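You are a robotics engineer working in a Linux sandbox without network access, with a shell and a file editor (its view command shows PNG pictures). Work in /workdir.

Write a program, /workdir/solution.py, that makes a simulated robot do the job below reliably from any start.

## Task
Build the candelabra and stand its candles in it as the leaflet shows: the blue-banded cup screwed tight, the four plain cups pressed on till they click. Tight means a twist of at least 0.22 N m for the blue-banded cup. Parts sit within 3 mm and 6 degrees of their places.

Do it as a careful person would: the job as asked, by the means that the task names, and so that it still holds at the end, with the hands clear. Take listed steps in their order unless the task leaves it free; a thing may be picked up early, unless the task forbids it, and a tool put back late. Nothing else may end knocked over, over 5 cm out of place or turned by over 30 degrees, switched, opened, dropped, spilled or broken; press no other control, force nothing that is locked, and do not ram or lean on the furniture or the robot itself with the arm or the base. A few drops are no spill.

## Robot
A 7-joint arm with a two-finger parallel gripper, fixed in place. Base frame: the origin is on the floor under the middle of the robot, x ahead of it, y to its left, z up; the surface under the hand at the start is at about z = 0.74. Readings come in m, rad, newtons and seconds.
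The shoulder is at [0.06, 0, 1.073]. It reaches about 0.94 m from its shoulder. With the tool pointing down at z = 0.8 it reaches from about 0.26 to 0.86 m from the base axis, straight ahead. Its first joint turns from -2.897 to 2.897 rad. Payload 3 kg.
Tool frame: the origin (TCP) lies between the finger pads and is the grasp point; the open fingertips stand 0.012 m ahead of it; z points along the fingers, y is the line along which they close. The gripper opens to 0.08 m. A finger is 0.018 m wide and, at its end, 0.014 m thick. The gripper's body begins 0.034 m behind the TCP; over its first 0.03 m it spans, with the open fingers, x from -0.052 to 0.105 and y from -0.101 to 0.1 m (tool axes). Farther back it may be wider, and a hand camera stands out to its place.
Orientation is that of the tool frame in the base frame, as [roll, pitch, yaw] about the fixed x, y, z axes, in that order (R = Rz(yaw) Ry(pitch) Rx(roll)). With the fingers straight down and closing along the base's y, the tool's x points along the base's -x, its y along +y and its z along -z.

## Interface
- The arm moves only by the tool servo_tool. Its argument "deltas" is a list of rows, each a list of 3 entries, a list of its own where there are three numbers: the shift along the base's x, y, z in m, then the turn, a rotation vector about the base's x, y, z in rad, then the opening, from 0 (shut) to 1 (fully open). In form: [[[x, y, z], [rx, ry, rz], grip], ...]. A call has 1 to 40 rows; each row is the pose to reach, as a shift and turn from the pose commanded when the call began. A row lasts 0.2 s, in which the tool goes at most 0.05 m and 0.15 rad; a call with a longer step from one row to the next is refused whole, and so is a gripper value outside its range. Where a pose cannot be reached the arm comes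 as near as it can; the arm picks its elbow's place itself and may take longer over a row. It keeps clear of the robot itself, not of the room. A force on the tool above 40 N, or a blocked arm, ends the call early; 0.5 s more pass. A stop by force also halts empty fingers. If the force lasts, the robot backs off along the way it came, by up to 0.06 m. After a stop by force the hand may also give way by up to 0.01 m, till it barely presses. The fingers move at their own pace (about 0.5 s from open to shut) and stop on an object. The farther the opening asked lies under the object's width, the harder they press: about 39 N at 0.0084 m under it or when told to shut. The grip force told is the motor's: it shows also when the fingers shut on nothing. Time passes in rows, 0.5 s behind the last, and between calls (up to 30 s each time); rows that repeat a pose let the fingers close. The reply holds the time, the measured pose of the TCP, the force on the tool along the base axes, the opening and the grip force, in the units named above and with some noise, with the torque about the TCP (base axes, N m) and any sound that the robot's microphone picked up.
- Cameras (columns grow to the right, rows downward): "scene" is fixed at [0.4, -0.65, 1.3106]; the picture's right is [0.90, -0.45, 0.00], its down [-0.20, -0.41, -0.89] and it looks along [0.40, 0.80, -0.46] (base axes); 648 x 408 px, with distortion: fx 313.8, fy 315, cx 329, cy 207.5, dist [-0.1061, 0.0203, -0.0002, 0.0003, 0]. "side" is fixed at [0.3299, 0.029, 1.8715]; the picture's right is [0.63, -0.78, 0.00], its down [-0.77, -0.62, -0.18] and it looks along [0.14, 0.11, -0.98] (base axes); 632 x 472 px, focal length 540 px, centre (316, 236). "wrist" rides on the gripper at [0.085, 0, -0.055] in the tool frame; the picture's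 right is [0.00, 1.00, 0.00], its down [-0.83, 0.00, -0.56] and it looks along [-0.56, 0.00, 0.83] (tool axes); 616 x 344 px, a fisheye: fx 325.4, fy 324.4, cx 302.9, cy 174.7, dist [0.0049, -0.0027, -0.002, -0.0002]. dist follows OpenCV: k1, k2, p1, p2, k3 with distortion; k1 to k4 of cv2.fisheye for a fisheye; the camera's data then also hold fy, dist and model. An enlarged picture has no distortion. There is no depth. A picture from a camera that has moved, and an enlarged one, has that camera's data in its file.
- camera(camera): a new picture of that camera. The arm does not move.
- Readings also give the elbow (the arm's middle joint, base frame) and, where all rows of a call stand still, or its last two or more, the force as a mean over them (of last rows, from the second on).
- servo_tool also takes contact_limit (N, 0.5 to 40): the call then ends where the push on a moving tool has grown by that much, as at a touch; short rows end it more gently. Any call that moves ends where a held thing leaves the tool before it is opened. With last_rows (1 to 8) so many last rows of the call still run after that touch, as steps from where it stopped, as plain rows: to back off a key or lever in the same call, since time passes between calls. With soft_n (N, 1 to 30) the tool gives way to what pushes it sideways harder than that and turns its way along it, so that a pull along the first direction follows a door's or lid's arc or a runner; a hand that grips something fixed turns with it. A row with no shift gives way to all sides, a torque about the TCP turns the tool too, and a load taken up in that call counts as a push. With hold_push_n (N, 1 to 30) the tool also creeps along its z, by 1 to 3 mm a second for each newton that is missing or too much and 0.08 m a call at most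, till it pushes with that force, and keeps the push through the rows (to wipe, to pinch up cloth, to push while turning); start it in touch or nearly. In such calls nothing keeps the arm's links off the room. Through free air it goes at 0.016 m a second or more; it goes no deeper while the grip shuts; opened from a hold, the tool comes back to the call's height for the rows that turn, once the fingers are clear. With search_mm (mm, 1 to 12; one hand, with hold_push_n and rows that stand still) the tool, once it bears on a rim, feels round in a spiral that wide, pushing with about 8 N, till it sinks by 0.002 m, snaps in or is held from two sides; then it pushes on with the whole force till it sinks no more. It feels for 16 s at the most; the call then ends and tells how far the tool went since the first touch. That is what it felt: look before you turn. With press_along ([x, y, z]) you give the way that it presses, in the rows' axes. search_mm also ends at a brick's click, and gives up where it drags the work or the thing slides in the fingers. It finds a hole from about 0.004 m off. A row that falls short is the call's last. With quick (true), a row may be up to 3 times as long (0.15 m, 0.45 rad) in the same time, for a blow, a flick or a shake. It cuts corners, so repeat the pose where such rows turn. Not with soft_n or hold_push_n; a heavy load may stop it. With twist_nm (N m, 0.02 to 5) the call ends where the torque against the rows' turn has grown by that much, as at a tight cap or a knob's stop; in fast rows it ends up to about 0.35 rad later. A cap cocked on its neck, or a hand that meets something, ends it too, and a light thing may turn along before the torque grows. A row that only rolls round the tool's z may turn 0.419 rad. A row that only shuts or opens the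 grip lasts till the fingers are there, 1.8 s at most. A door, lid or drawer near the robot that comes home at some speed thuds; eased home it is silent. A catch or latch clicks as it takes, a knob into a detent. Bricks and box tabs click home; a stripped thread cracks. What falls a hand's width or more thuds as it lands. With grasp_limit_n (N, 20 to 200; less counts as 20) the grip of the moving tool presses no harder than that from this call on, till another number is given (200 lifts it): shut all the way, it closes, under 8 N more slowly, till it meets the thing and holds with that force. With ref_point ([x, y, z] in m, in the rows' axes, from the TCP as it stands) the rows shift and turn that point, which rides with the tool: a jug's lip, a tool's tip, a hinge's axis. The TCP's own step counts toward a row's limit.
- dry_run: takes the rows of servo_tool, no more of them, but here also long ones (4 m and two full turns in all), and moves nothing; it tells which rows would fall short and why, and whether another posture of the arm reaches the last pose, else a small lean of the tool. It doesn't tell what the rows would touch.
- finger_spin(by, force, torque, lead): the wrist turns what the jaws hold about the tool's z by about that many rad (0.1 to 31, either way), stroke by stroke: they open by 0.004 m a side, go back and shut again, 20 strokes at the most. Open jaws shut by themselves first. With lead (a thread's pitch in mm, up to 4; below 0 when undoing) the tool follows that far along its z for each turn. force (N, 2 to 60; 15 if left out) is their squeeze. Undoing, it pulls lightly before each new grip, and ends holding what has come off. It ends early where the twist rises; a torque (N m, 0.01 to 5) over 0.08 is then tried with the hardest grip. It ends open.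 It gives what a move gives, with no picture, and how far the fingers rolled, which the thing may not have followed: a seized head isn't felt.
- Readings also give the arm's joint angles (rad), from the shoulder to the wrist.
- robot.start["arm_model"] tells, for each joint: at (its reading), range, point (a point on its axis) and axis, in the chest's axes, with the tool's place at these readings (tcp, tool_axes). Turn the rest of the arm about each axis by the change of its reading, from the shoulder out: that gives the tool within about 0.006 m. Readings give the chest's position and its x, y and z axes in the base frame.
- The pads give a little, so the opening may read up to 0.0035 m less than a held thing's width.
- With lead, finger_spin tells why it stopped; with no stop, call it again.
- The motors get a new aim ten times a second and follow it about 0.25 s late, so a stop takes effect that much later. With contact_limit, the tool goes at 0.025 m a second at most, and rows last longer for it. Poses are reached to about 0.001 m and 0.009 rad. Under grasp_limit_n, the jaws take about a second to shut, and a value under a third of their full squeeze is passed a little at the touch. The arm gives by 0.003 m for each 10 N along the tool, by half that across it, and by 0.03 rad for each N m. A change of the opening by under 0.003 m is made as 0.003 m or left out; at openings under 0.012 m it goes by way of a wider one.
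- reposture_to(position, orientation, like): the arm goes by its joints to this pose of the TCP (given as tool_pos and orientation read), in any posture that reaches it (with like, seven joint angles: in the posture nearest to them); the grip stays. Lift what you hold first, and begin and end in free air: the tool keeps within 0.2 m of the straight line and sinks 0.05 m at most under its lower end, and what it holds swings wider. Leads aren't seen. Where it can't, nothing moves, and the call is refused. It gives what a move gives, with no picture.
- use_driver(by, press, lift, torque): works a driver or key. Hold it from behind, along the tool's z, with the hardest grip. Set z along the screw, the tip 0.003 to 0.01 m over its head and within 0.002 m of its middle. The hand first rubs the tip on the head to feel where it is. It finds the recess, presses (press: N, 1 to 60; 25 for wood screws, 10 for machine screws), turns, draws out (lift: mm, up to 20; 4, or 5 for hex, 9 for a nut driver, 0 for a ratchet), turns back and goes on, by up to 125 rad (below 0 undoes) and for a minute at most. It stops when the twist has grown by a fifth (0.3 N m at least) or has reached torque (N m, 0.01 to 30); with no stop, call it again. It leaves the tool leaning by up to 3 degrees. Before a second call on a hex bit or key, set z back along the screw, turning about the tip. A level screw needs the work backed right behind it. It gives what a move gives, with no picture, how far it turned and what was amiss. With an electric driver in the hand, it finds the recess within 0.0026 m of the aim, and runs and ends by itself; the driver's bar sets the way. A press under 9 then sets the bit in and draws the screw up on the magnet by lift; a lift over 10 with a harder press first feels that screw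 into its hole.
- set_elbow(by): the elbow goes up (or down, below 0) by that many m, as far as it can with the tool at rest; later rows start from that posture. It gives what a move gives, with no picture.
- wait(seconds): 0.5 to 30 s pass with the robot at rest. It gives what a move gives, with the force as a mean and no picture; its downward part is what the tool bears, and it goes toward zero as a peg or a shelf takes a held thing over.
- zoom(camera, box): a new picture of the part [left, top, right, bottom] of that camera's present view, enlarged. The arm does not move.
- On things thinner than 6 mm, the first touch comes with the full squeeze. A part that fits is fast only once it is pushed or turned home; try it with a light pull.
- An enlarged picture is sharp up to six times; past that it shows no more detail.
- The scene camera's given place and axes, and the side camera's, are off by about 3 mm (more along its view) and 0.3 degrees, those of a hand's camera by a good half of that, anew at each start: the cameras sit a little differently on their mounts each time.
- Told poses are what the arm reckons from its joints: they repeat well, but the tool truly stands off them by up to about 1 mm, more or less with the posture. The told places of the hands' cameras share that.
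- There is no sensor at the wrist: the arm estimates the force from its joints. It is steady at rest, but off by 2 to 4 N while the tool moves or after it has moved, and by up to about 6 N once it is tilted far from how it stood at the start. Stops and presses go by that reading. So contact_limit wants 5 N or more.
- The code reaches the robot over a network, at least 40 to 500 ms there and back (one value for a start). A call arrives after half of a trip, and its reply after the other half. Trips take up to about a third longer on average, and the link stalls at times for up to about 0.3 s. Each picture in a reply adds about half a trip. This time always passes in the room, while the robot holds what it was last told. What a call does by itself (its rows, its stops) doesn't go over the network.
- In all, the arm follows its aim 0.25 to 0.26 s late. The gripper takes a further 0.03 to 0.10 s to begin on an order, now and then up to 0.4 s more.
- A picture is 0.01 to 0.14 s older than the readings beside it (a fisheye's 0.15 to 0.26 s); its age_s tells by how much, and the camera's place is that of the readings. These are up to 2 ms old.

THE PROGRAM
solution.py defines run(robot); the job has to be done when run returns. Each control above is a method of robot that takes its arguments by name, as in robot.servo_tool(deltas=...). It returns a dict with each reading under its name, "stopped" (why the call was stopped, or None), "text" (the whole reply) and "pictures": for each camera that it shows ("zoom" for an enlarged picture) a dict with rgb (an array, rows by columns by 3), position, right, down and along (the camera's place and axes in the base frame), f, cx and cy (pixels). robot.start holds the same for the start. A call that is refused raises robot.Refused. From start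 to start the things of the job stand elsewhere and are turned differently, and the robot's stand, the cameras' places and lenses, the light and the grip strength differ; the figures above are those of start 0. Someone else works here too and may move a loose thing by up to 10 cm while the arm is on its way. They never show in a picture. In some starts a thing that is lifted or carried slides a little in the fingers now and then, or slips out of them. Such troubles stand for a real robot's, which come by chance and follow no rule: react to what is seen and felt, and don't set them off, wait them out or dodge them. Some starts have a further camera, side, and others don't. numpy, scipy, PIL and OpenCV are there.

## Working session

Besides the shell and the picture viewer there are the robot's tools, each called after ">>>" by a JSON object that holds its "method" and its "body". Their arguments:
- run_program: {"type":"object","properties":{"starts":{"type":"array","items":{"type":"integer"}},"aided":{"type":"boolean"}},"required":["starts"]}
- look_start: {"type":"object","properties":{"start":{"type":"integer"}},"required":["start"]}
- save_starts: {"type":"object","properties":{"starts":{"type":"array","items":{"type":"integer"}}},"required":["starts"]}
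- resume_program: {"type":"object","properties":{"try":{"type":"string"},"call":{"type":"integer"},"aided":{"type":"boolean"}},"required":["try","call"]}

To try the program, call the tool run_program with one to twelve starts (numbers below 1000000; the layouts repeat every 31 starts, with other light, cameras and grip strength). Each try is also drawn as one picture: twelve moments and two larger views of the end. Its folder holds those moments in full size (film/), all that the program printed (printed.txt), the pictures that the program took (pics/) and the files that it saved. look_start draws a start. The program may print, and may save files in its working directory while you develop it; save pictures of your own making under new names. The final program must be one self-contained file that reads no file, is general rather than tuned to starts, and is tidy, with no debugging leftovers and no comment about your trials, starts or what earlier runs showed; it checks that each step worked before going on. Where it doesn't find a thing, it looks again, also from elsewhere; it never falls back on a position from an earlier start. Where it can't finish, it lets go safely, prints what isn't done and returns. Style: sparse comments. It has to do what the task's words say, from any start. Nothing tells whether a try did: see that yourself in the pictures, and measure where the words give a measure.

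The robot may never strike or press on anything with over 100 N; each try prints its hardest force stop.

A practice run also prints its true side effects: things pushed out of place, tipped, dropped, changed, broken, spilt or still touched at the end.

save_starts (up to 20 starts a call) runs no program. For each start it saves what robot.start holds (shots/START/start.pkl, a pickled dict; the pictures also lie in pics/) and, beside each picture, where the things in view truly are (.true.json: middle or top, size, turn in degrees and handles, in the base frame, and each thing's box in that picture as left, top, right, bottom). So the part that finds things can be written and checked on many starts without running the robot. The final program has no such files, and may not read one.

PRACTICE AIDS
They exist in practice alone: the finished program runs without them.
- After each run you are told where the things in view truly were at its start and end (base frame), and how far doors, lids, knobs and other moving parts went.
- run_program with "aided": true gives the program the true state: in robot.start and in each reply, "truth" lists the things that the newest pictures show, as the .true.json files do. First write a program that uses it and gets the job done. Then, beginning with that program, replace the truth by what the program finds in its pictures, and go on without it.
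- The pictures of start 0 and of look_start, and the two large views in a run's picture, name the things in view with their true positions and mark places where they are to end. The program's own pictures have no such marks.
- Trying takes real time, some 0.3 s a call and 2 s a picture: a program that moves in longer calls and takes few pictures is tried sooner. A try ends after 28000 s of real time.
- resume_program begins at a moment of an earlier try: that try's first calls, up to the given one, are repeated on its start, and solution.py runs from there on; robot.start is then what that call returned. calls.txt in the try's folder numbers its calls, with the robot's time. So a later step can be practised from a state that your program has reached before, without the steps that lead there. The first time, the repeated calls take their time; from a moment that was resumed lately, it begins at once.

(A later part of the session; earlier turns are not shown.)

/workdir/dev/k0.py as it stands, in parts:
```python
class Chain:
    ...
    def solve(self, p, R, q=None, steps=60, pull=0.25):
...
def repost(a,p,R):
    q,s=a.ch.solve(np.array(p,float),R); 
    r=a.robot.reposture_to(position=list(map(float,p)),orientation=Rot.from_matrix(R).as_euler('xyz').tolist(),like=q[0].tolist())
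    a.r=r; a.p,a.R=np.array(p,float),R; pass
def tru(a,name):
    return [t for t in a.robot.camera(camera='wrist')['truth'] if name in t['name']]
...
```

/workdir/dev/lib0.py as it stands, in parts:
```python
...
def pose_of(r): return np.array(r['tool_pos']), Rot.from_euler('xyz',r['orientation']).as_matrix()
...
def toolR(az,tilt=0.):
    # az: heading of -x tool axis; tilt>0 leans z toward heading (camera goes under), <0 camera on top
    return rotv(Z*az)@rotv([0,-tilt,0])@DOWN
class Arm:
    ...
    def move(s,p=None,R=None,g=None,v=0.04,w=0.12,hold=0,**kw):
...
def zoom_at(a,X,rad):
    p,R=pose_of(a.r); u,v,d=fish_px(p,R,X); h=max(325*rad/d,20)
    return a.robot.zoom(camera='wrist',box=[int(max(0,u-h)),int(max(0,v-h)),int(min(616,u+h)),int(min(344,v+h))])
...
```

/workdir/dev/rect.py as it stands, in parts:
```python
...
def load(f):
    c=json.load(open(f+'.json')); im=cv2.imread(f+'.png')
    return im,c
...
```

View /workdir/dev/t.png

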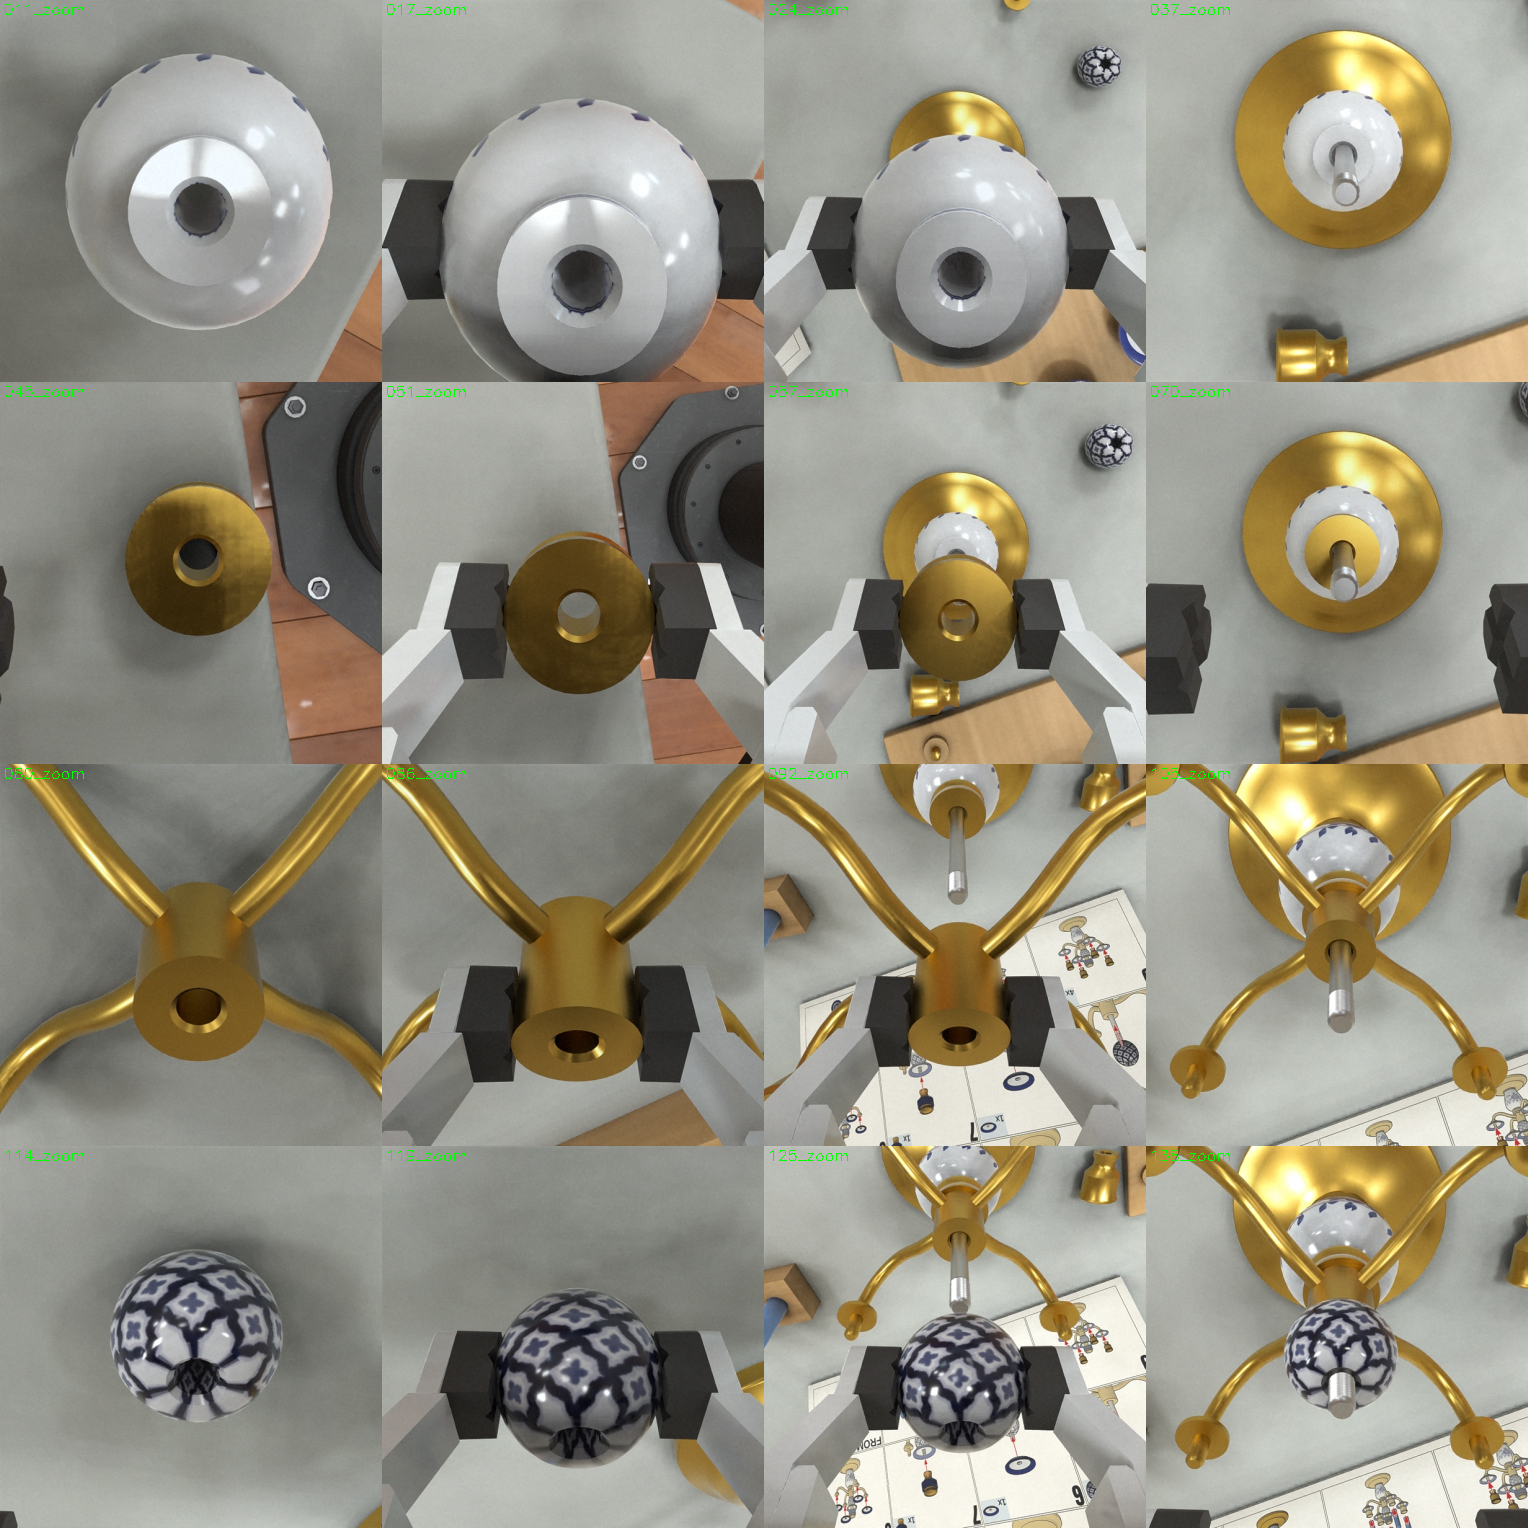

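```bash
cd /workdir; cat > dev/off.py <<'E'
import json,cv2,numpy as np,glob,pickle,os
def pic(f):
    f=f[:-4] if f.endswith('.png') else f
    c=json.load(open(f+'.json')); c['rgb']=cv2.imread(f+'.png')[...,::-1].copy(); return c
def survey(s): return [pic(f) for f in sorted(glob.glob(f'runs/009_start{s}/pics/*_wrist.png'))[-8:]]
def truth(s):
    out={}
    for f in glob.glob(f'shots/{s}/pics/*.true.json'):
        for t in json.load(open(f))['things']: out[(t['name'],tuple(t['centre']))]=t
    return list(out.values())
def start(s): return pickle.load(open(f'shots/{s}/start.pkl','rb'))
def save(f,ims,nc=2,sc=1):
    ims=[np.dstack([i]*3) if i.ndim==2 else i for i in ims]
    ims=[cv2.resize(np.clip(i,0,255).astype('u1'),None,fx=sc,fy=sc,interpolation=cv2.INTER_AREA if sc<1 else cv2.INTER_CUBIC) for i in ims]
    H=max(i.shape[0] for i in ims)+2; W=max(i.shape[1] for i in ims)+2; nr=(len(ims)+nc-1)//nc
    c=np.zeros((H*nr,W*nc,3),np.uint8)
    for k,i in enumerate(ims): c[k//nc*H:k//nc*H+i.shape[0],k%nc*W:k%nc*W+i.shape[1]]=i
    cv2.imwrite(f,c[...,::-1])
E
cat > dev/col.py <<'E'
import sys; sys.path.insert(0,'dev')
from off import *
ims=[]
for s in (0,1,2,3,5,6,9,12):
    P=survey(s)[1:7]
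    a=np.concatenate([cv2.GaussianBlur(p['rgb'],(0,0),0.8)[:250,:480].reshape(-1,3) for p in P]).astype('f4')
    L=np.log(a+8); ab=np.c_[L[:,0]-L[:,1],L[:,1]-L[:,2]]
    H,xe,ye=np.histogram2d(*ab.T,bins=100,range=[[-.3,.3],[-.3,.3]]); i,j=np.unravel_index(cv2.GaussianBlur(H,(0,0),2).argmax(),H.shape)
    near=(np.abs(ab-[xe[i],ye[j]])<0.03).all(1); t=np.median(a[near],0); print(s,t,np.percentile(a[near,1],[2,10,50,90,98]))
    d=L-np.log(t+8); x=((d[:,1]-d[:,2]+1.0)*150).astype(int).clip(0,419); y=((1.0-(d[:,0]-d[:,1]))*200).astype(int).clip(0,299)
    n=np.zeros((300,420)); c=np.zeros((300,420,3)); np.add.at(n,(y,x),1); np.add.at(c,(y,x),a*170/t)
    im=np.where(n[...,None]>0,c/np.maximum(n,1)[...,None],255); w=np.clip(n/3,0,1)[...,None]; im=im*w+255*(1-w)
    im[::20,::3]=0; im[::3,::30]=0; im[200]=0; im[:,150]=0; ims.append(im)
save('dev/t.png',ims,4)
E
python dev/col.py
```

```text
0 [152. 155. 150.] [106. 128. 155. 174. 183.]
1 [167. 164. 154.] [ 74. 134. 164. 194. 217.]
2 [163. 160. 147.] [ 61. 126. 160. 182. 189.]
3 [145. 144. 137.] [ 64. 118. 144. 163. 174.]
5 [205. 171. 145.] [ 76. 136. 171. 194. 208.]
6 [165. 163. 153.] [ 70. 130. 163. 183. 192.]
9 [190. 182. 168.] [114. 145. 182. 202. 239.]
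12 [175. 167. 157.] [ 73. 138. 167. 189. 208.]
```

View /workdir/dev/t.png

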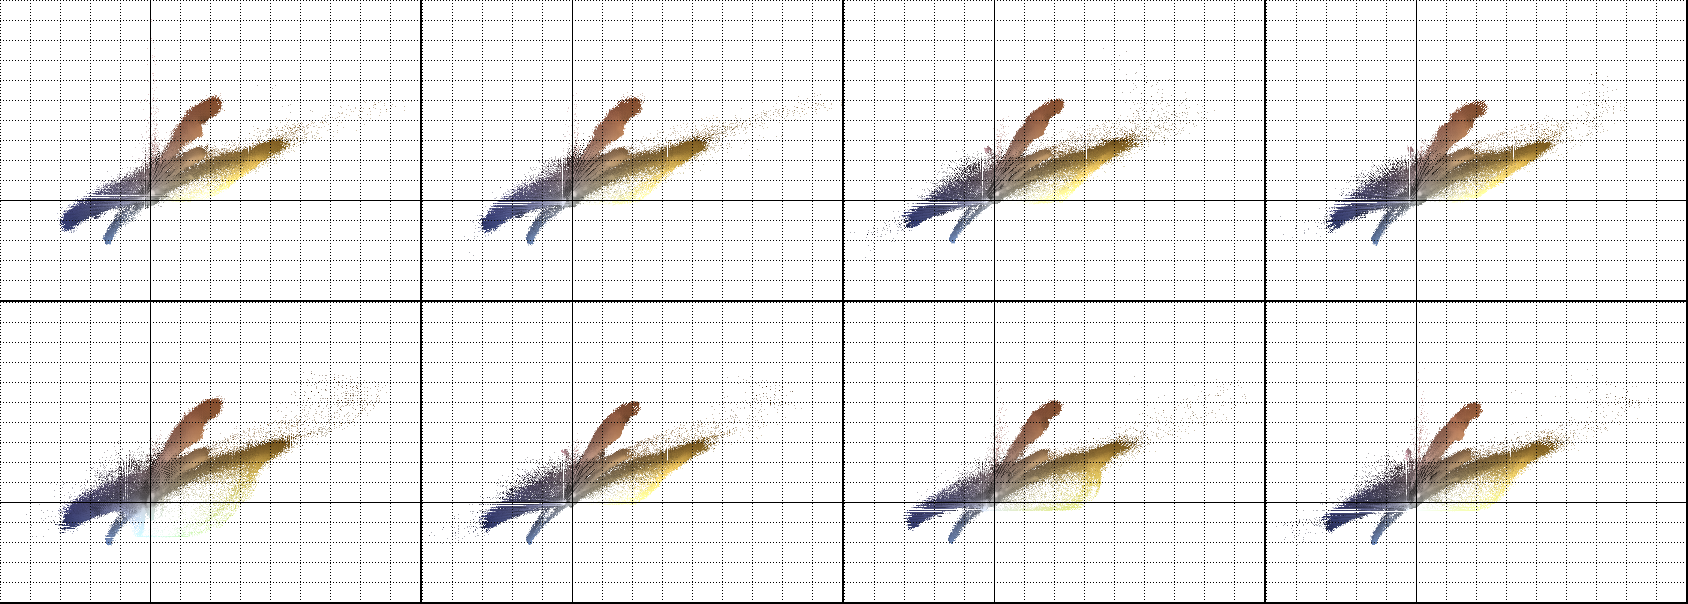

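```bash
cd /workdir; mkdir -p src
cat > src/a_base.py <<'E'
"""Builds the candelabra and stands its candles in it, guided by the wrist camera."""
from typing import NamedTuple

import cv2
import numpy as np
from scipy import ndimage
from scipy.spatial.transform import Rotation

MM = 1e-3
DEG = np.pi / 180
UP = np.array([0.0, 0.0, 1.0])


class Trouble(Exception):
    """A step did not work out; it may be tried again."""


def unit(v):
    v = np.asarray(v, float)
    return v / (np.linalg.norm(v, axis=-1, keepdims=True) + 1e-12)


def turn(vector):
    return Rotation.from_rotvec(vector).as_matrix()


def turn_between(old, new):
    return Rotation.from_matrix(new @ old.T).as_rotvec()


def level(angle):
    return np.array([np.cos(angle), np.sin(angle), 0.0])


def heading(v):
    return np.arctan2(v[1], v[0])


def wrap(angle, period=2 * np.pi):
    return (angle + period / 2) % period - period / 2


def apart(a, b):
    """Distance seen from above."""
    return np.hypot(a[0] - b[0], a[1] - b[1])


def at_height(p, z):
    return np.array([p[0], p[1], z])


class Pose(NamedTuple):
    p: np.ndarray
    R: np.ndarray = np.eye(3)

    @property
    def axis(self):
        return self.R[:, 2]

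    @property
    def lean(self):
        return np.arccos(np.clip(self.R[2, 2], -1, 1))

    def __matmul__(self, other):
        return Pose(self.point(other.p), self.R @ other.R)

    def inverse(self):
        return Pose(-self.p @ self.R, self.R.T)

    def point(self, local):
        return self.p + np.asarray(local) @ self.R.T

    def local(self, point):
        return (point - self.p) @ self.R

    def along(self, distance):
        return self.p + self.axis * distance

    def shifted(self, by):
        return Pose(self.p + by, self.R)

    def turned(self, vector, about):
        R = turn(vector)
        return Pose(about + R @ (self.p - about), R @ self.R)
E
cat > src/b_shapes.py <<'E'


class Shape:
    """A turned part, given by its section in mm: (radius, height), from the bottom's middle
    outward, up, and inward again. The corners listed in rings show as edges from any side."""

    def __init__(self, section, rings=(), seen=(0, np.inf)):
        self.section = np.array(section, float) * MM
        self.rings = self.section[list(rings)]
        self.seen = np.array(seen) * MM
        self.radius, self.height = self.section.max(0)
        solid = np.zeros((int(self.height / MM * 4) + 9, int(self.radius / MM * 4) + 9), np.uint8)
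        cv2.fillPoly(solid, [np.round(self.section / MM * 4 + 4).astype(np.int32)], 1)
        solid[:, :4] = solid[:, 4:5]
        self.solid = cv2.erode(solid, np.ones((3, 3))) > 0
        points, normals = [], []
        for a, b in zip(self.section[:-1], self.section[1:]):
            count = max(2, int(np.linalg.norm(b - a) / (0.8 * MM)))
            points += list(np.linspace(a, b, count))
            normals += [unit([b[1] - a[1], a[0] - b[0]])] * count
        self.points, self.normals = np.array(points), np.array(normals)

    def edges(self, eye, step):
        """Points and directions of the edges that show from eye, all in the part's frame."""
        far, facing = np.hypot(*eye[:2]) + 1e-9, heading(eye)
        (r, h), (nr, nh) = self.points.T, self.normals.T
        angles = np.arange(0, 2 * np.pi, min(step / self.radius, 0.3))
        front = nr[:, None] * (far * np.cos(angles) - r[:, None]) + (nh * (eye[2] - h))[:, None] > 0
        i, j = np.nonzero(front[1:] != front[:-1])
        corner = np.abs(r[i + 1] - r[i]) + np.abs(h[i + 1] - h[i]) < 1e-9
        circles = [np.c_[r[i], h[i], angles[j]][corner]]
        for ring in self.rings:
            circles.append(np.c_[np.tile(ring, (len(angles), 1)), angles])
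        cr, ch, ca = np.unique(np.vstack(circles), axis=0).T
        every = np.maximum(1, np.sqrt(self.radius / np.maximum(cr, MM))).astype(int)
        keep = (np.round(ca / angles[1]) % every == 0) & (cr > MM)
        cr, ch, ca = cr[keep], ch[keep], ca[keep] + facing
        X = np.c_[cr * np.cos(ca), cr * np.sin(ca), ch]
        T = np.c_[-np.sin(ca), np.cos(ca), 0 * ca]
        cosine = (r - nh * (eye[2] - h) / np.where(nr == 0, 1e-9, nr)) / far
        flank = np.nonzero(np.abs(cosine) < 1)[0]
        if len(flank):
            shown = 0.8 * MM * np.hypot(far, 1e-9) / np.linalg.norm(eye - [0, 0, self.height / 2])
            flank = flank[::max(1, int(step / max(shown, 0.2 * MM)))]
            a = facing + np.r_[1, -1][:, None] * np.arccos(cosine[flank])
            a, k = a.ravel(), np.tile(flank, 2)
            X = np.vstack([X, np.c_[r[k] * np.cos(a), r[k] * np.sin(a), h[k]]])
            T = np.vstack([T, np.c_[-nh[k] * np.cos(a), -nh[k] * np.sin(a), nr[k]]])
        ray = unit(eye - X)
        walk = np.arange(0.8 * MM, np.hypot(2 * self.radius, self.height), 0.8 * MM)
        Q = X[:, None] + ray[:, None] * walk[:, None]
        rows = np.clip(Q[..., 2] / MM * 4 + 4.5, 0, self.solid.shape[0] - 1).astype(int)
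        cols = np.clip(np.hypot(Q[..., 0], Q[..., 1]) / MM * 4 + 4.5, 0, self.solid.shape[1] - 1).astype(int)
        keep = ~self.solid[rows, cols].any(1) & (np.abs((T * ray).sum(1)) < 0.995)
        keep &= (X[:, 2] >= self.seen[0]) & (X[:, 2] <= self.seen[1])
        return X[keep], T[keep]


class Group:
    """Several turned parts with parallel axes, each with its place in mm."""

    def __init__(self, *members):
        self.members = [(shape, np.array(place, float) * MM) for shape, place in members]
        self.radius = max(shape.radius + np.hypot(*place[:2]) for shape, place in self.members)
        self.height = max(shape.height + place[2] for shape, place in self.members)

    def edges(self, eye, step):
        found = [(shape.edges(eye - place, step), place) for shape, place in self.members]
        return np.vstack([X + place for (X, _), place in found]), np.vstack([T for (_, T), _ in found])
E
cat > src/c_parts.py <<'E'


FOOT = Shape([(0, 0), (63, 0), (63, 5), (20, 20), (20, 26), (0, 26)], rings=(4,))
ROD = Shape([(0, 0), (4, 0), (4, 188), (3, 189), (0, 189)], rings=(3,), seen=(174, 190))
STEM = Shape([(4.5, 1.5), (6, 0), (17, 0), (18, 8), (22, 22), (25.5, 34), (27, 44), (25.5, 54), (21, 61), (13, 66),
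              (13, 70), (6, 70), (4.5, 68.5), (4.5, 1.5)], rings=(10, 11, 12))
COLLAR = Shape([(4.5, 1), (5.5, 0), (16, 0), (16, 4), (13, 7), (16, 10), (16, 14), (5.5, 14), (4.5, 13), (4.5, 1)], rings=(6, 7, 8))
HUB = Shape([(4.3, 1.2), (5.5, 0), (13, 0), (13, 30), (5.5, 30), (4.3, 28.8), (4.3, 1.2)], rings=(3, 4, 5))
SEAT = Shape([(0, 16), (12, 16), (12, 20), (4, 20), (4, 33), (2.5, 35), (0, 35)], rings=(2,))
BALL = Shape([(4.5, 0)] + [(18.5 * np.cos(a), 16 + 18.5 * np.sin(a)) for a in np.linspace(-60, 60, 13) * DEG] + [(4.5, 32), (4.5, 0)])
PAN = Shape([(4.5, 0), (19, 0), (27.5, 8), (27.5, 10), (19, 3), (4.5, 3), (4.5, 0)], rings=(3, 4, 5))
CUP = Shape([(4.2, 10), (4.2, 0), (9.3, 0), (9.3, 3), (8, 6), (8.5, 11), (13.5, 17), (14, 35), (15.5, 36), (15.5, 38), (11.3, 38), (11.3, 18), (0, 18), (0, 10)], rings=(9, 10))
CANDLE = Shape([(0, 0), (10.5, 0), (10.5, 85), (2.5, 100), (0, 100)], seen=(22, 101))
E
cat > src/d_view.py <<'E'


def lookup(image, u, v):
    """Bilinear samples of an image at arrays of columns and rows."""
    shape = np.shape(u)
    count = int(np.prod(shape))
    flat = [np.resize(np.asarray(a, np.float32).ravel(), (count // 1024 + 1, 1024)) for a in (u, v)]
    out = cv2.remap(image, *flat, cv2.INTER_LINEAR, borderMode=cv2.BORDER_REPLICATE)
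    return out.reshape(-1, *image.shape[2:])[:count].reshape(shape + image.shape[2:])


class View:
    """A picture with its camera. hidden(points) tells which points the hand covers."""

    def __init__(self, picture, camera, hidden=None):
        self.rgb = np.asarray(picture["rgb"])[..., :3].astype(np.float32)
        self.camera, self.eye, self.hidden = camera, camera.p, hidden
        self.f, self.fy = picture["f"], picture.get("fy") or picture["f"]
        self.centre = picture["cx"] - 0.5, picture["cy"] - 0.5
        self.fisheye = picture["dist"] if picture.get("model") == "fisheye" else None
        logs = np.log(cv2.GaussianBlur(self.rgb, (0, 0), 0.8) + 8)
        r, g, b = logs.transpose(2, 0, 1)
        self.tones = np.dstack([r - g, g - b, g])
        self.contrast = np.dstack([2 * (r - g), 1.5 * (g - b), (r + g + b) / 3])

    def bent(self, angle):
        return angle * np.polyval([*self.fisheye[::-1], 1], angle ** 2)

    def project(self, points):
        d = self.camera.local(points)
        if self.fisheye is None:
            scale = 1 / np.maximum(d[..., 2], 1e-6)
        else:
            off = np.hypot(d[..., 0], d[..., 1]) + 1e-12
            scale = self.bent(np.arctan2(off, d[..., 2])) / off
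        return self.centre[0] + self.f * scale * d[..., 0], self.centre[1] + self.fy * scale * d[..., 1]

    def ray(self, u, v):
        x, y = (u - self.centre[0]) / self.f, (v - self.centre[1]) / self.fy
        z = np.ones_like(x)
        if self.fisheye is not None:
            off = np.hypot(x, y) + 1e-12
            z = off / np.tan(off * off / self.bent(off))
        return unit(np.stack([x, y, z], -1)) @ self.camera.R.T

    def on_level(self, u, v, z):
        ray = self.ray(u, v)
        return self.eye + ray * ((z - self.eye[2]) / np.minimum(ray[..., 2:], -1e-3))

    def inside(self, u, v, margin=2):
        rows, cols = self.rgb.shape[:2]
        return (u >= margin) & (u <= cols - 1 - margin) & (v >= margin) & (v <= rows - 1 - margin)

    def shows(self, points):
        seen = self.inside(*self.project(points), margin=4)
        return seen & ~self.hidden(points) if self.hidden else seen

    def pixel(self, point):
        """The size of a pixel at that point."""
        return np.linalg.norm(point - self.eye) / self.f

    def outline(self, model, pose, step):
        """The model's visible edge points, with the directions along and across the edges."""
        X, T = model.edges(pose.local(self.eye), step)
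        X, T = pose.point(X), T @ pose.R.T
        seen = self.shows(X)
        ray = unit(X[seen] - self.eye)
        across = unit(np.cross(T[seen], ray))
        return X[seen], np.cross(ray, across), across

    def crossings(self, X, along, across, reach):
        """Offsets and strengths of the edges that run like the model's within reach of its points."""
        pixel = max(self.pixel(X.mean(0)), 0.08 * MM)
        count = int(reach / pixel) + 4
        s = np.arange(-count, count + 1) * pixel
        side = np.array([-2.0, 0.0, 2.0]) * pixel
        strip = X[:, None, None] + across[:, None, None] * s[:, None, None] + along[:, None, None] * side[:, None]
        tones = lookup(self.contrast, *self.project(strip))
        mean = tones.mean(2)
        rise = np.linalg.norm(mean[:, 2:] - mean[:, :-2], axis=-1)
        slant = np.linalg.norm(tones[:, 1:-1, 2] - tones[:, 1:-1, 0], axis=-1) / 2
        a, b, c = rise[:, :-2], rise[:, 1:-1], rise[:, 2:]
        peak = (b >= a) & (b > c) & (slant[:, 1:-1] < 0.5 * b)
        offset = s[2:-2] + pixel * np.clip(0.5 * (a - c) / np.minimum(a - 2 * b + c, -1e-9), -0.5, 0.5)
        floor = 0.012 + np.percentile(rise, 30, axis=1, keepdims=True)
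        over = np.maximum(b - floor, 0)
        return offset, peak * over / (over + 0.04)


class Match(NamedTuple):
    pose: Pose
    score: float


def freedom(shifts=(), turns=()):
    """The ways a pose may change, each vector as long as the change to be expected."""
    return np.array([np.r_[s, 0, 0, 0] for s in shifts] + [np.r_[0, 0, 0, t] for t in turns]).reshape(-1, 6).T


def refine(views, model, pose, free, reach=2 * MM):
    """Draws the model onto the pictures' edges. The score is the share of its outline that is there."""
    pivot, moved, score = model.height / 2, np.zeros(free.shape[1]), 0.0
    for span in (reach, reach / 2, 0.6 * MM):
        centre = pose.along(pivot)
        slopes, offsets, strengths, grains = [], [], [], []
        for view in views:
            X, along, across = view.outline(model, pose, max(1.2 * MM, 3 * view.pixel(centre)))
            if len(X) < 8:
                continue
            offset, strength = view.crossings(X, along, across, 1.5 * span + view.pixel(centre))
            best = np.argsort(-strength, axis=1)[:, :6]
            offsets.append(np.take_along_axis(offset, best, 1))
            strengths.append(np.take_along_axis(strength, best, 1))
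            slopes.append(np.c_[across, np.cross(X - centre, across)] @ free)
            grains.append(np.full(len(X), max(0.22 * MM, 0.7 * view.pixel(centre))))
        if not slopes:
            return Match(pose, 0.0)
        J, offset, strength, grain = np.vstack(slopes), np.vstack(offsets), np.vstack(strengths), np.hstack(grains)
        change, index = np.zeros(free.shape[1]), np.arange(len(J))
        for width in np.geomspace(span, span / 3, 8):
            width = np.maximum(width, grain)
            pull = strength * np.exp(-0.5 * ((offset - (J @ change)[:, None]) / width[:, None]) ** 2)
            pick = pull.argmax(1)
            weight = pull[index, pick] / (4 * width) ** 2
            change = np.linalg.solve(J.T @ (J * weight[:, None]) + np.eye(len(change)),
                                     J.T @ (weight * offset[index, pick]) - moved)
        moved += change
        step = free @ change
        pose = pose.turned(step[3:], centre).shifted(step[:3])
        near = np.abs(offset - (J @ change)[:, None]) < 1.6 * grain[:, None]
        score = np.minimum(1, 2 * (strength * near).max(1)).mean()
    return Match(pose, score)


def scan(view, model, poses, spread, ways=np.eye(3)[:2], keep=3):
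    """Slides each pose over a grid of shifts and returns those that best meet the picture's edges."""
    centre = poses[0].along(model.height / 2)
    pitch = max(spread / 22, 0.8 * MM, view.pixel(centre))
    smooth = cv2.GaussianBlur(view.contrast, (0, 0), max(0.5, 0.55 * pitch / view.pixel(centre)))
    gx, gy = (cv2.Sobel(smooth, -1, *d) * (pitch / view.pixel(centre) / 4) for d in ((1, 0), (0, 1)))
    xx, yy, xy = (gx * gx).sum(2), (gy * gy).sum(2), (gx * gy).sum(2)
    size = np.hypot(xx - yy, 2 * xy) + 1e-9
    weight = np.sqrt(size) / (np.sqrt(size) + 0.08) / size
    field = np.dstack([(xx - yy) * weight, 2 * xy * weight])
    ticks = np.arange(-round(spread / pitch), round(spread / pitch) + 1) * pitch
    shifts = np.stack(np.meshgrid(ticks, ticks), -1) @ np.asarray(ways)
    found = []
    for pose in poses:
        X, _, across = view.outline(model, pose, max(3 * MM, 2 * pitch))
        if len(X) < 8:
            continue
        u, v = view.project(X)
        u2, v2 = view.project(X + across * MM)
        angle = 2 * np.arctan2(v2 - v, u2 - u)
        U, V = view.project(X + shifts[:, :, None])
        agree = (lookup(field, U, V) * np.c_[np.cos(angle), np.sin(angle)]).sum(-1)
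        score = (np.maximum(agree, 0) * view.inside(U, V)).mean(-1)
        for i, j in zip(*np.nonzero(score == ndimage.maximum_filter(score, 5))):
            found.append(Match(pose.shifted(shifts[i, j]), score[i, j]))
    return [match.pose for match in sorted(found, key=lambda m: -m.score)[:keep]]


def locate(views, model, poses, free, spread, ways=np.eye(3)[:2], keep=3):
    starts = scan(views[0], model, poses, spread, ways, keep)
    matches = [refine(views, model, pose, free, max(1.5 * MM, spread / 20)) for pose in starts]
    return max(matches, key=lambda m: m.score, default=Match(poses[0], 0.0))
E
cat > dev/vis.py <<'E'
import sys; sys.path.insert(0,'dev')
from off import *
for f in ('a_base','b_shapes','c_parts','d_view'): exec(open(f'src/{f}.py').read())
np.set_printoptions(precision=2,suppress=True,linewidth=170)
N=np.array([[0,1,0],[-0.827,0,-0.562],[-0.562,0,0.827]]).T
CAM={0:(1.36,35.73,84.77),1:(1.05,37.18,82.4),2:(0.05,33.46,83.88),3:(-0.17,36.01,80.63),5:(-1.37,35.21,79.6),6:(-0.06,36.97,87.35),9:(-0.54,34.7,81.24),12:(0.25,33.83,85.65)}
_w={}
def wof(s):
    if s not in _w:
        st=start(s); T=Rotation.from_euler('xyz',st['orientation']).as_matrix()
        _w[s]=np.array(st['pictures']['wrist']['position'])-np.array(st['tool_pos'])-T@[0.085,0,-0.055]
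    return _w[s]
def view(c,s=0):
    if isinstance(c,str): c=pic(c)
    A=np.array([c['right'],c['down'],c['along']]).T
    d=np.array([9,0,-6.1])-(np.array([85,0,-55])+N@CAM[s])
    return View(c,Pose(np.array(c['position'])-wof(s)+A@N.T@d*MM,A))
def overlay(v,model,pose,im=None,col=(0,255,0)):
    im=v.rgb.copy() if im is None else im
    X,al,ac=v.outline(model,pose,1.2*MM)
    for u,w in zip(*v.project(X)): cv2.circle(im,(int(round(u*16)),int(round(w*16))),14,col,-1,cv2.LINE_8,4)
    return im
XYZ=freedom(np.eye(3)*5*MM); XY=freedom(np.eye(3)[:2]*5*MM)
def resid(vs,model,pose,reach=1.2*MM):
    out={}
    for v in vs:
        X,al,ac=v.outline(model,pose,0.8*MM); o,st=v.crossings(X,al,ac,reach); k=(st*np.exp(-.5*(o/reach)**2)).argmax(1); i=np.arange(len(X)); o=o[i,k]; st=st[i,k]
        L=pose.local(X); r=np.hypot(L[:,0],L[:,1]); a=ac@pose.R; jr=(a[:,:2]*L[:,:2]).sum(1)/r; jh=a[:,2]
        for n in i:
            d=np.linalg.norm(model.section-[r[n],L[n,2]],axis=1); j=d.argmin()
            out.setdefault((j,d[j]<1e-6),[]).append((jr[n],jh[n],o[n]/MM,st[n],r[n]/MM,L[n,2]/MM))
    for key in sorted(out):
        a=np.array(out[key]); w=(a[:,3]>0.3)*1.
        if w.sum()<4: print(key[0],'weak',len(a)); continue
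        J=a[:,:2]; W=w
        for it in range(8):
            x=np.linalg.solve(J.T@(J*W[:,None])+np.diag([.01,.3]),J.T@(W*a[:,2])); e=a[:,2]-J@x; W=w/(1+(e/0.2)**2)
        print('%2d %s n%3d ok%3d at %.2f %.2f -> dr %.2f dh %.2f  mad %.2f'%(key[0],'ring' if key[1] else 'side',len(a),w.sum(),a[:,4].mean(),a[:,5].mean(),*x,np.median(np.abs(e[w>0]))))
E
cat > dev/t1.py <<'E'
exec(open('dev/vis.py').read())
import time
P='runs/004_start0/pics/'; Q='runs/011_start0/pics/'
lie=turn(UP*131*DEG)@turn([0,87*DEG,0])
jobs=dict(stem=(STEM,[P+'004',P+'009',Q+'011'],[0.679,-0.179,0.74]),collar=(COLLAR,[P+'051',P+'056',Q+'045'],[0.274,0.164,0.74]),
 ball=(BALL,[P+'041',P+'046',Q+'114'],[0.428,0.095,0.74]),pan=(PAN,[P+'061',P+'066'],[0.298,0.281,0.76]),hub=(HUB,[P+'021',Q+'080'],[0.582,0.012,0.755]),
 candle=(CANDLE,[P+'029'],[0.793,0.054,0.746]),foot=(FOOT,[P+'036',Q+'037'],[0.506,0.229,0.74]),rod=(ROD,[P+'035',Q+'037',Q+'105',Q+'138'],[0.506,0.229,0.74]),
 cup=(CUP,[P+'071',P+'076'],np.array([0.383,0.588,0.754])-lie[:,2]*0.019))
ims=[]
for k in sys.argv[1:]:
    m,fs,p=jobs[k]; vs=[view(f+'_zoom') for f in fs]; t=time.time()
    p0=Pose(np.array(p),lie if k=='cup' else np.eye(3))
    r=locate(vs,m,[p0],freedom(np.eye(3)*5*MM,np.eye(3)*0.1) if k=='cup' else XYZ if len(vs)>1 else XY,4*MM)
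    print(k,(r.pose.p-p)/MM,'%.2f'%r.score,'lean %.1f'%(r.pose.lean/DEG),'%.2fs'%(time.time()-t),[ (refine([v],m,r.pose,XY).pose.p-r.pose.p)[:2]/MM for v in vs])
    resid(vs,m,r.pose); ims+=[overlay(v,m,r.pose) for v in vs]
save('dev/t.png',ims,3)
E
python dev/t1.py stem collar ball
```

```text
stem [-0.77  0.11 -0.4 ] 0.53 lean 0.0 0.16s [array([-0.12, -0.2 ]), array([-0.07,  0.18]), array([0.86, 0.1 ])]
 2 side n  8 ok  7 at 17.28 2.22 -> dr 1.12 dh -0.00  mad 0.15
 2 ring n 96 ok 96 at 17.00 0.00 -> dr 0.69 dh 0.54  mad 0.09
 3 side n 24 ok  6 at 18.61 9.73 -> dr 0.68 dh 0.02  mad 0.10
3 weak 8
 4 side n 28 ok 27 at 21.77 21.17 -> dr 0.46 dh -0.00  mad 0.66
 4 ring n  4 ok  4 at 22.00 22.00 -> dr 0.98 dh -0.01  mad 0.21
 5 side n 24 ok 24 at 25.09 33.14 -> dr 0.55 dh -0.10  mad 0.33
 5 ring n  9 ok  9 at 25.50 34.00 -> dr -0.01 dh -0.04  mad 0.17
 6 side n 22 ok 20 at 26.58 44.33 -> dr -0.18 dh 0.05  mad 0.48
 6 ring n255 ok110 at 27.00 44.00 -> dr 1.07 dh 0.47  mad 0.16
 7 side n 20 ok 16 at 25.25 53.14 -> dr 1.33 dh 0.13  mad 0.12
 7 ring n208 ok157 at 25.50 54.00 -> dr 1.32 dh -1.38  mad 0.20
 8 side n 17 ok 17 at 20.41 60.82 -> dr 1.49 dh -0.03  mad 0.06
 8 ring n 34 ok 34 at 21.00 61.00 -> dr 0.82 dh 0.00  mad 0.11
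 9 side n  5 ok  5 at 13.80 66.70 -> dr 0.14 dh 0.23  mad 0.20
 9 ring n 94 ok 79 at 13.00 66.00 -> dr 0.29 dh -0.13  mad 0.06
10 weak 2
10 ring n643 ok582 at 13.00 70.00 -> dr 0.16 dh -0.02  mad 0.10
11 ring n323 ok283 at 6.00 70.00 -> dr 0.09 dh 0.02  mad 0.16
12 weak 2
12 ring n281 ok268 at 4.50 68.50 -> dr 0.21 dh -0.15  mad 0.12
collar [-0.27 -0.86 -5.68] 0.72 lean 0.0 0.08s [array([-0.06, -0.13]), array([0.51, 0.32]), array([0.5 , 1.04])]
 2 ring n103 ok103 at 16.00 0.00 -> dr 0.04 dh -0.66  mad 0.10
3 weak 2
 3 ring n 15 ok 15 at 16.00 4.00 -> dr -0.08 dh 0.02  mad 0.51
5 weak 2
 5 ring n 99 ok 99 at 16.00 10.00 -> dr 0.08 dh -0.58  mad 0.11
 6 side n  4 ok  4 at 16.00 13.00 -> dr 0.29 dh 0.00  mad 0.46
 6 ring n378 ok368 at 16.00 14.00 -> dr 0.30 dh 0.13  mad 0.18
 7 ring n378 ok378 at 5.50 14.00 -> dr 0.00 dh 0.23  mad 0.23
 8 side n  6 ok  6 at 4.50 10.14 -> dr 0.03 dh 0.00  mad 0.13
 8 ring n380 ok376 at 4.50 13.00 -> dr 0.08 dh 0.06  mad 0.15
ball [-0.89 -0.04  0.3 ] 0.77 lean 0.0 0.11s [array([-1.47,  0.25]), array([0.27, 0.3 ]), array([-0.02, -0.03])]
3 weak 2
 3 ring n 24 ok 24 at 14.17 4.11 -> dr 0.32 dh 0.03  mad 0.22
 4 side n  6 ok  6 at 16.12 7.11 -> dr 0.23 dh -0.12  mad 0.23
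 4 ring n 47 ok 47 at 16.02 6.75 -> dr 0.12 dh -0.02  mad 0.19
 5 side n  8 ok  8 at 17.30 9.70 -> dr -0.01 dh -0.02  mad 0.24
 5 ring n 42 ok 42 at 17.38 9.67 -> dr 0.10 dh 0.12  mad 0.18
 6 side n  8 ok  8 at 18.13 12.80 -> dr -0.16 dh -0.07  mad 0.24
 6 ring n 32 ok 32 at 18.22 12.79 -> dr -0.07 dh -0.07  mad 0.13
 7 side n  8 ok  8 at 18.41 16.00 -> dr 0.03 dh 0.05  mad 0.25
 7 ring n 96 ok 96 at 18.50 16.00 -> dr -0.04 dh 0.12  mad 0.20
 8 side n  8 ok  8 at 18.13 19.20 -> dr -0.01 dh -0.04  mad 0.11
 8 ring n106 ok106 at 18.22 19.21 -> dr -0.12 dh 0.06  mad 0.23
 9 side n  8 ok  8 at 17.30 22.30 -> dr 0.01 dh 0.06  mad 0.09
 9 ring n 32 ok 30 at 17.38 22.33 -> dr 0.01 dh -0.04  mad 0.14
10 side n  8 ok  8 at 15.94 25.20 -> dr 0.08 dh -0.05  mad 0.09
10 ring n 39 ok 37 at 16.02 25.25 -> dr -0.03 dh -0.05  mad 0.22
11 side n  4 ok  4 at 14.10 27.83 -> dr -0.12 dh 0.14  mad 0.17
11 ring n 63 ok 60 at 14.17 27.89 -> dr -0.04 dh 0.28  mad 0.25
12 weak 2
12 ring n 21 ok 21 at 11.89 30.17 -> dr 0.13 dh -0.04  mad 0.09
14 side n  6 ok  6 at 4.50 30.91 -> dr -0.16 dh 0.00  mad 0.08
14 ring n100 ok 94 at 4.50 32.00 -> dr -0.17 dh -0.95  mad 0.27
```

View /workdir/dev/t.png

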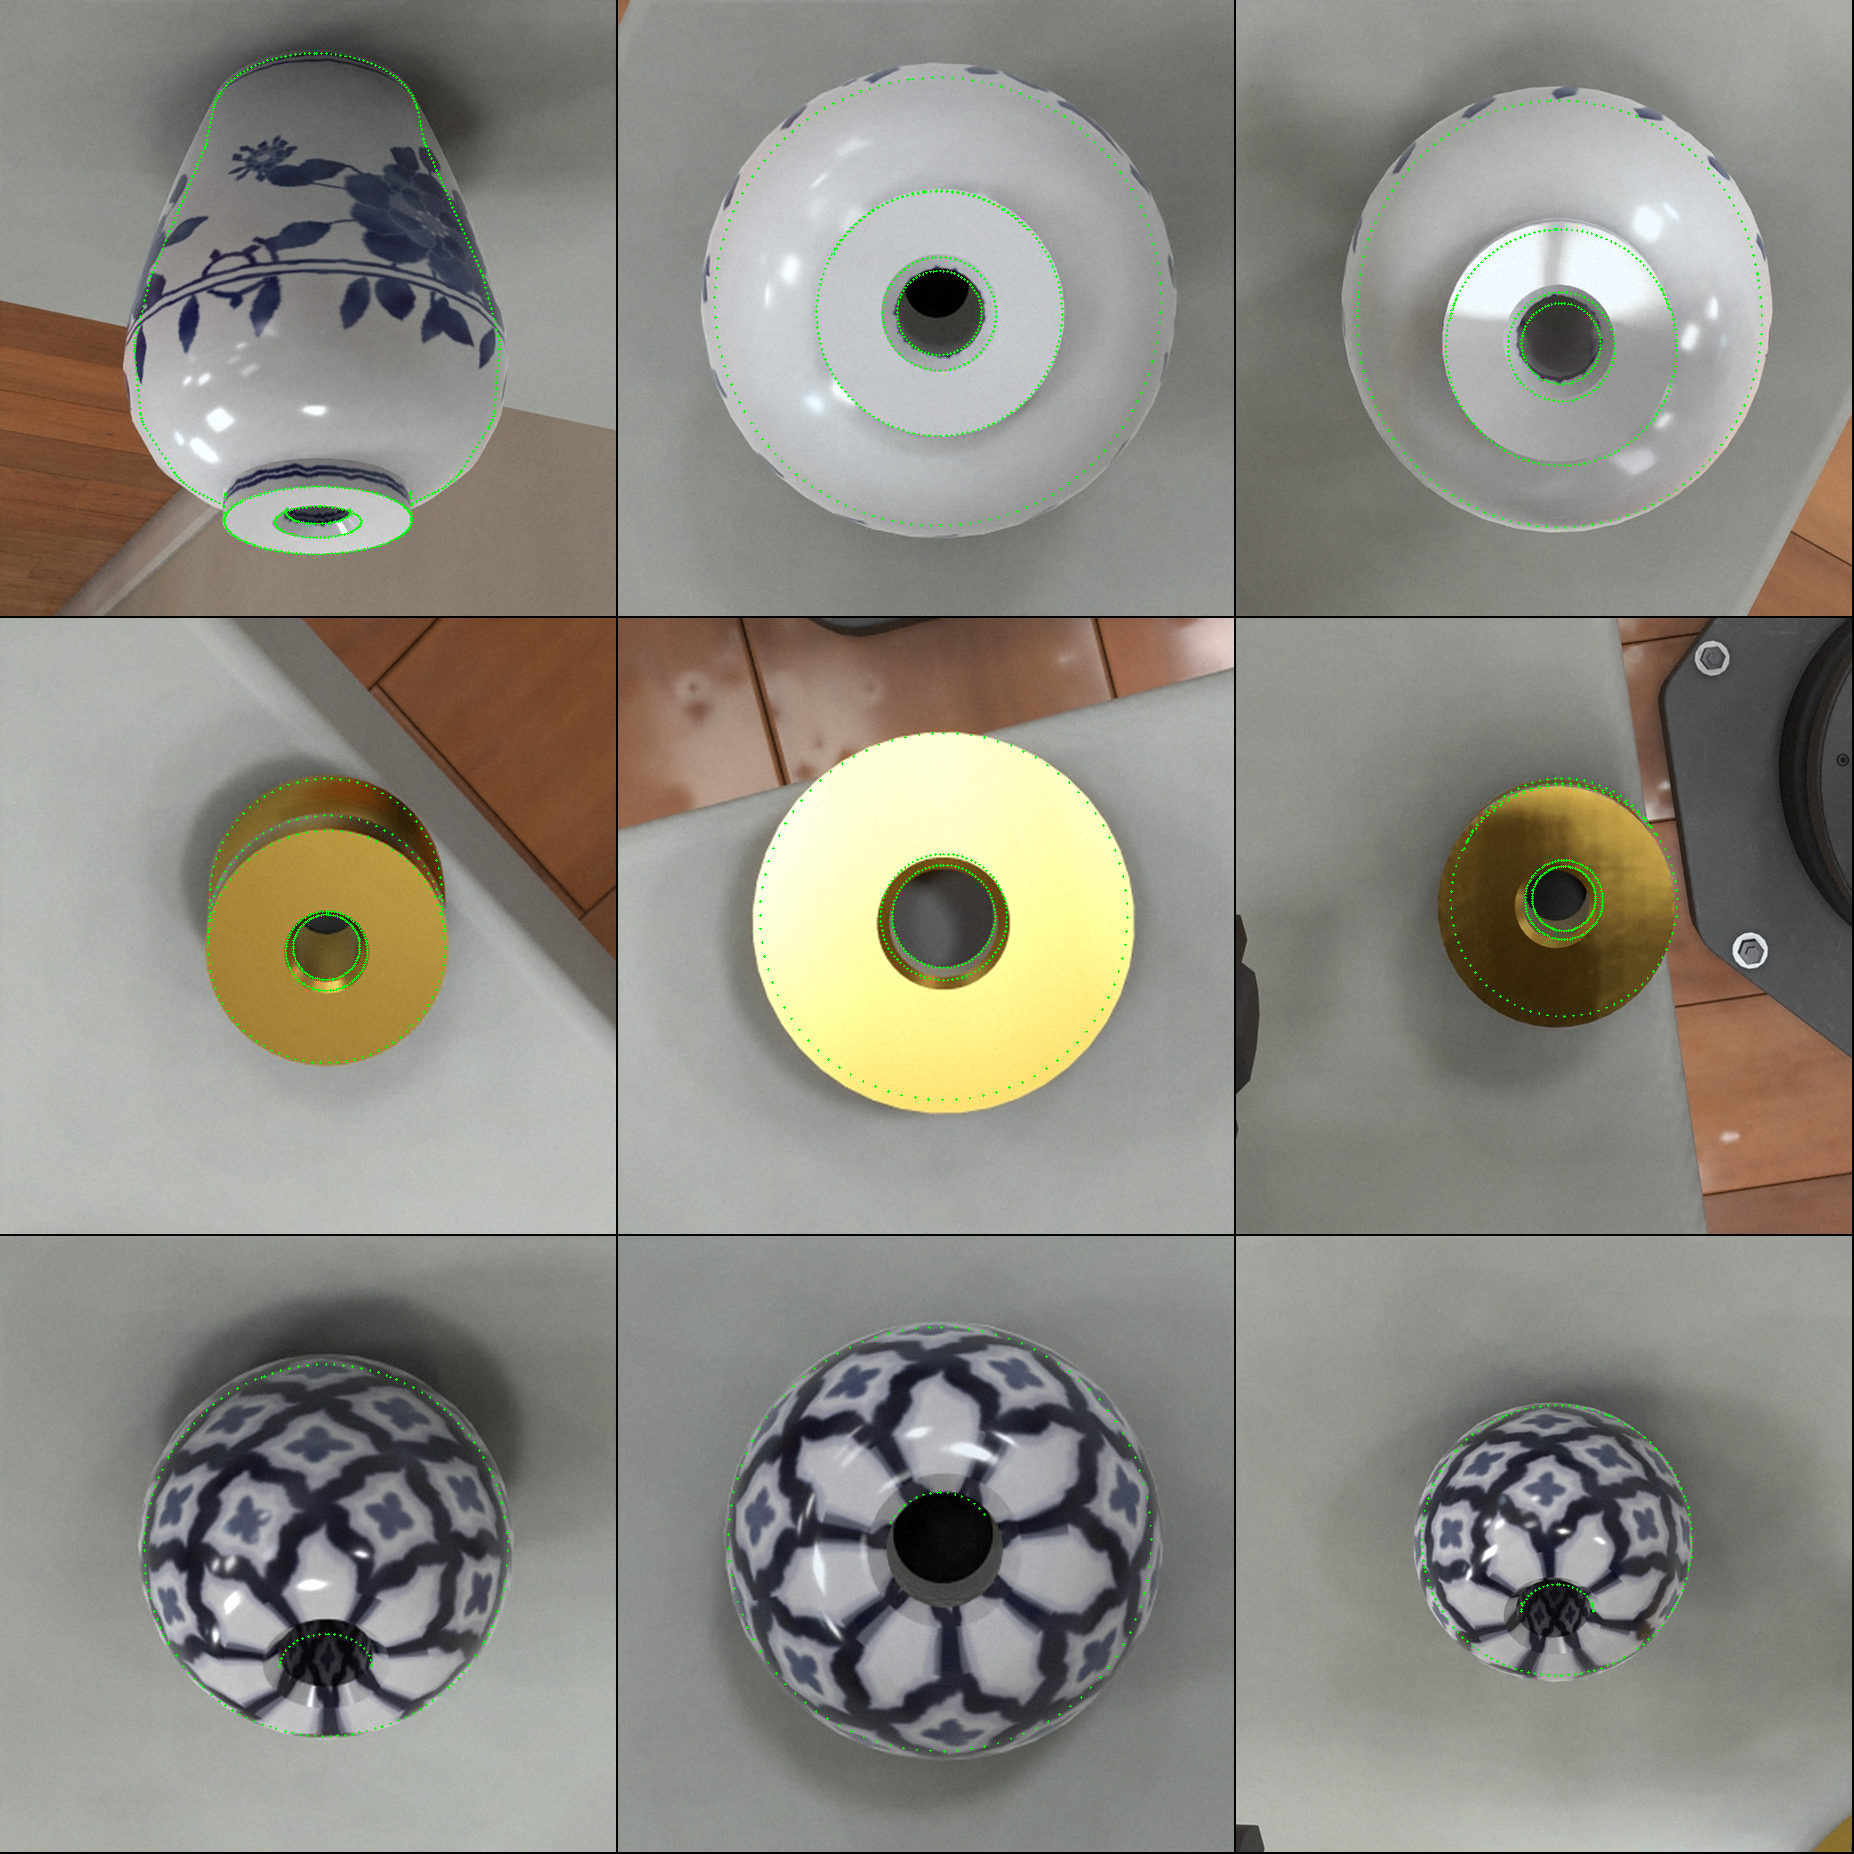

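```bash
cd /workdir; python - <<'E'
exec(open('dev/vis.py').read())
v=view('runs/009_start0/pics/023_wrist')
for u,w,z in ((235,256,.778),(224,113,.754),(198,153,.754),(333,22,.754),(441,242,.754)): print(v.on_level(np.array(u*1.),np.array(w*1.),z)*1000)
E
cat > dev/exp.py <<'E'
def run(robot):
    a=Arm(robot); a.ch=Chain(robot.start); log=[]
    def C(n): return np.array(tru(a,n)[0]['centre'])
    a.move([a.p[0],a.p[1],1.1])
    br=tru(a,'branch')[0]; y=np.radians(br['yaw'])
    T=[('collar',C('collar')+Z*0.005,0.022,-90),('ball',C('ball')+Z*0.005,0.026,-60),('hub',C('branch')+Z*0.012,0.024,-90),('seat',C('branch')+0.088*np.array([np.cos(y),np.sin(y),0])+Z*0.012,0.02,-90),
       ('stem',C('stem')+Z*0.015,0.04,-60),('rod',C('foot')+Z*0.088,0.014,-90),('pan',np.array([0.237,0.343,0.767]),0.036,-60),('cup',np.array([0.383,0.588,0.754]),0.028,-90),('blue',np.array([0.2235,0.5855,0.765]),0.03,-90),('candle',np.array([0.722,0.133,0.815]),0.04,-60)]
    for name,X,rad,rel in T:
        if name=='stem': X=C('stem')+Z*0.015
        az=np.arctan2(X[1],X[0]-0.06)+np.radians(rel)+(np.pi if name in('blue',) else 0); R=toolR(az)
        for k,off in enumerate([(0.005,0,0.16),(0.005,0,0.06),(0.0,0.04,0.08),(0.0,-0.04,0.08),(0.075,0,0.09),(-0.06,0,0.06)]):
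            if name in('blue','candle'): off=np.array(off)*[1,1,1]+[0,0,0.04]
            if name=='stem': off=np.array(off)+[0,0,0.02]
            p=X-R@np.array(off)
            if k==0: a.move([a.p[0],a.p[1],1.1]); repost(a,[p[0],p[1],1.1],R)
            a.move(p,R,hold=2); r=zoom_at(a,X,rad*1.15); c=r['pictures']['zoom']
            log.append((name,k,X,pose_of(a.r),c))
    pickle.dump(log,open('cal.pkl','wb'))
E
cat dev/lib0.py dev/k0.py dev/exp.py > solution.py
```

```text
[246.3  595.81 778.  ]
[419.61 530.38 754.  ]
[387.97 585.53 754.  ]
[470.91 340.68 754.  ]
[129.57 344.66 754.  ]
```

```bash
cd /workdir; sed -i "s/0.026,-60)/0.026,-90)/; s/\[0.2235,0.5855,0.765\]/[0.2463,0.5958,0.765]/; s/0.815\]),0.04,-60)/0.815]),0.04,90)/" dev/exp.py; cat dev/lib0.py dev/k0.py dev/exp.py > solution.py
```

```text
(no output)
```

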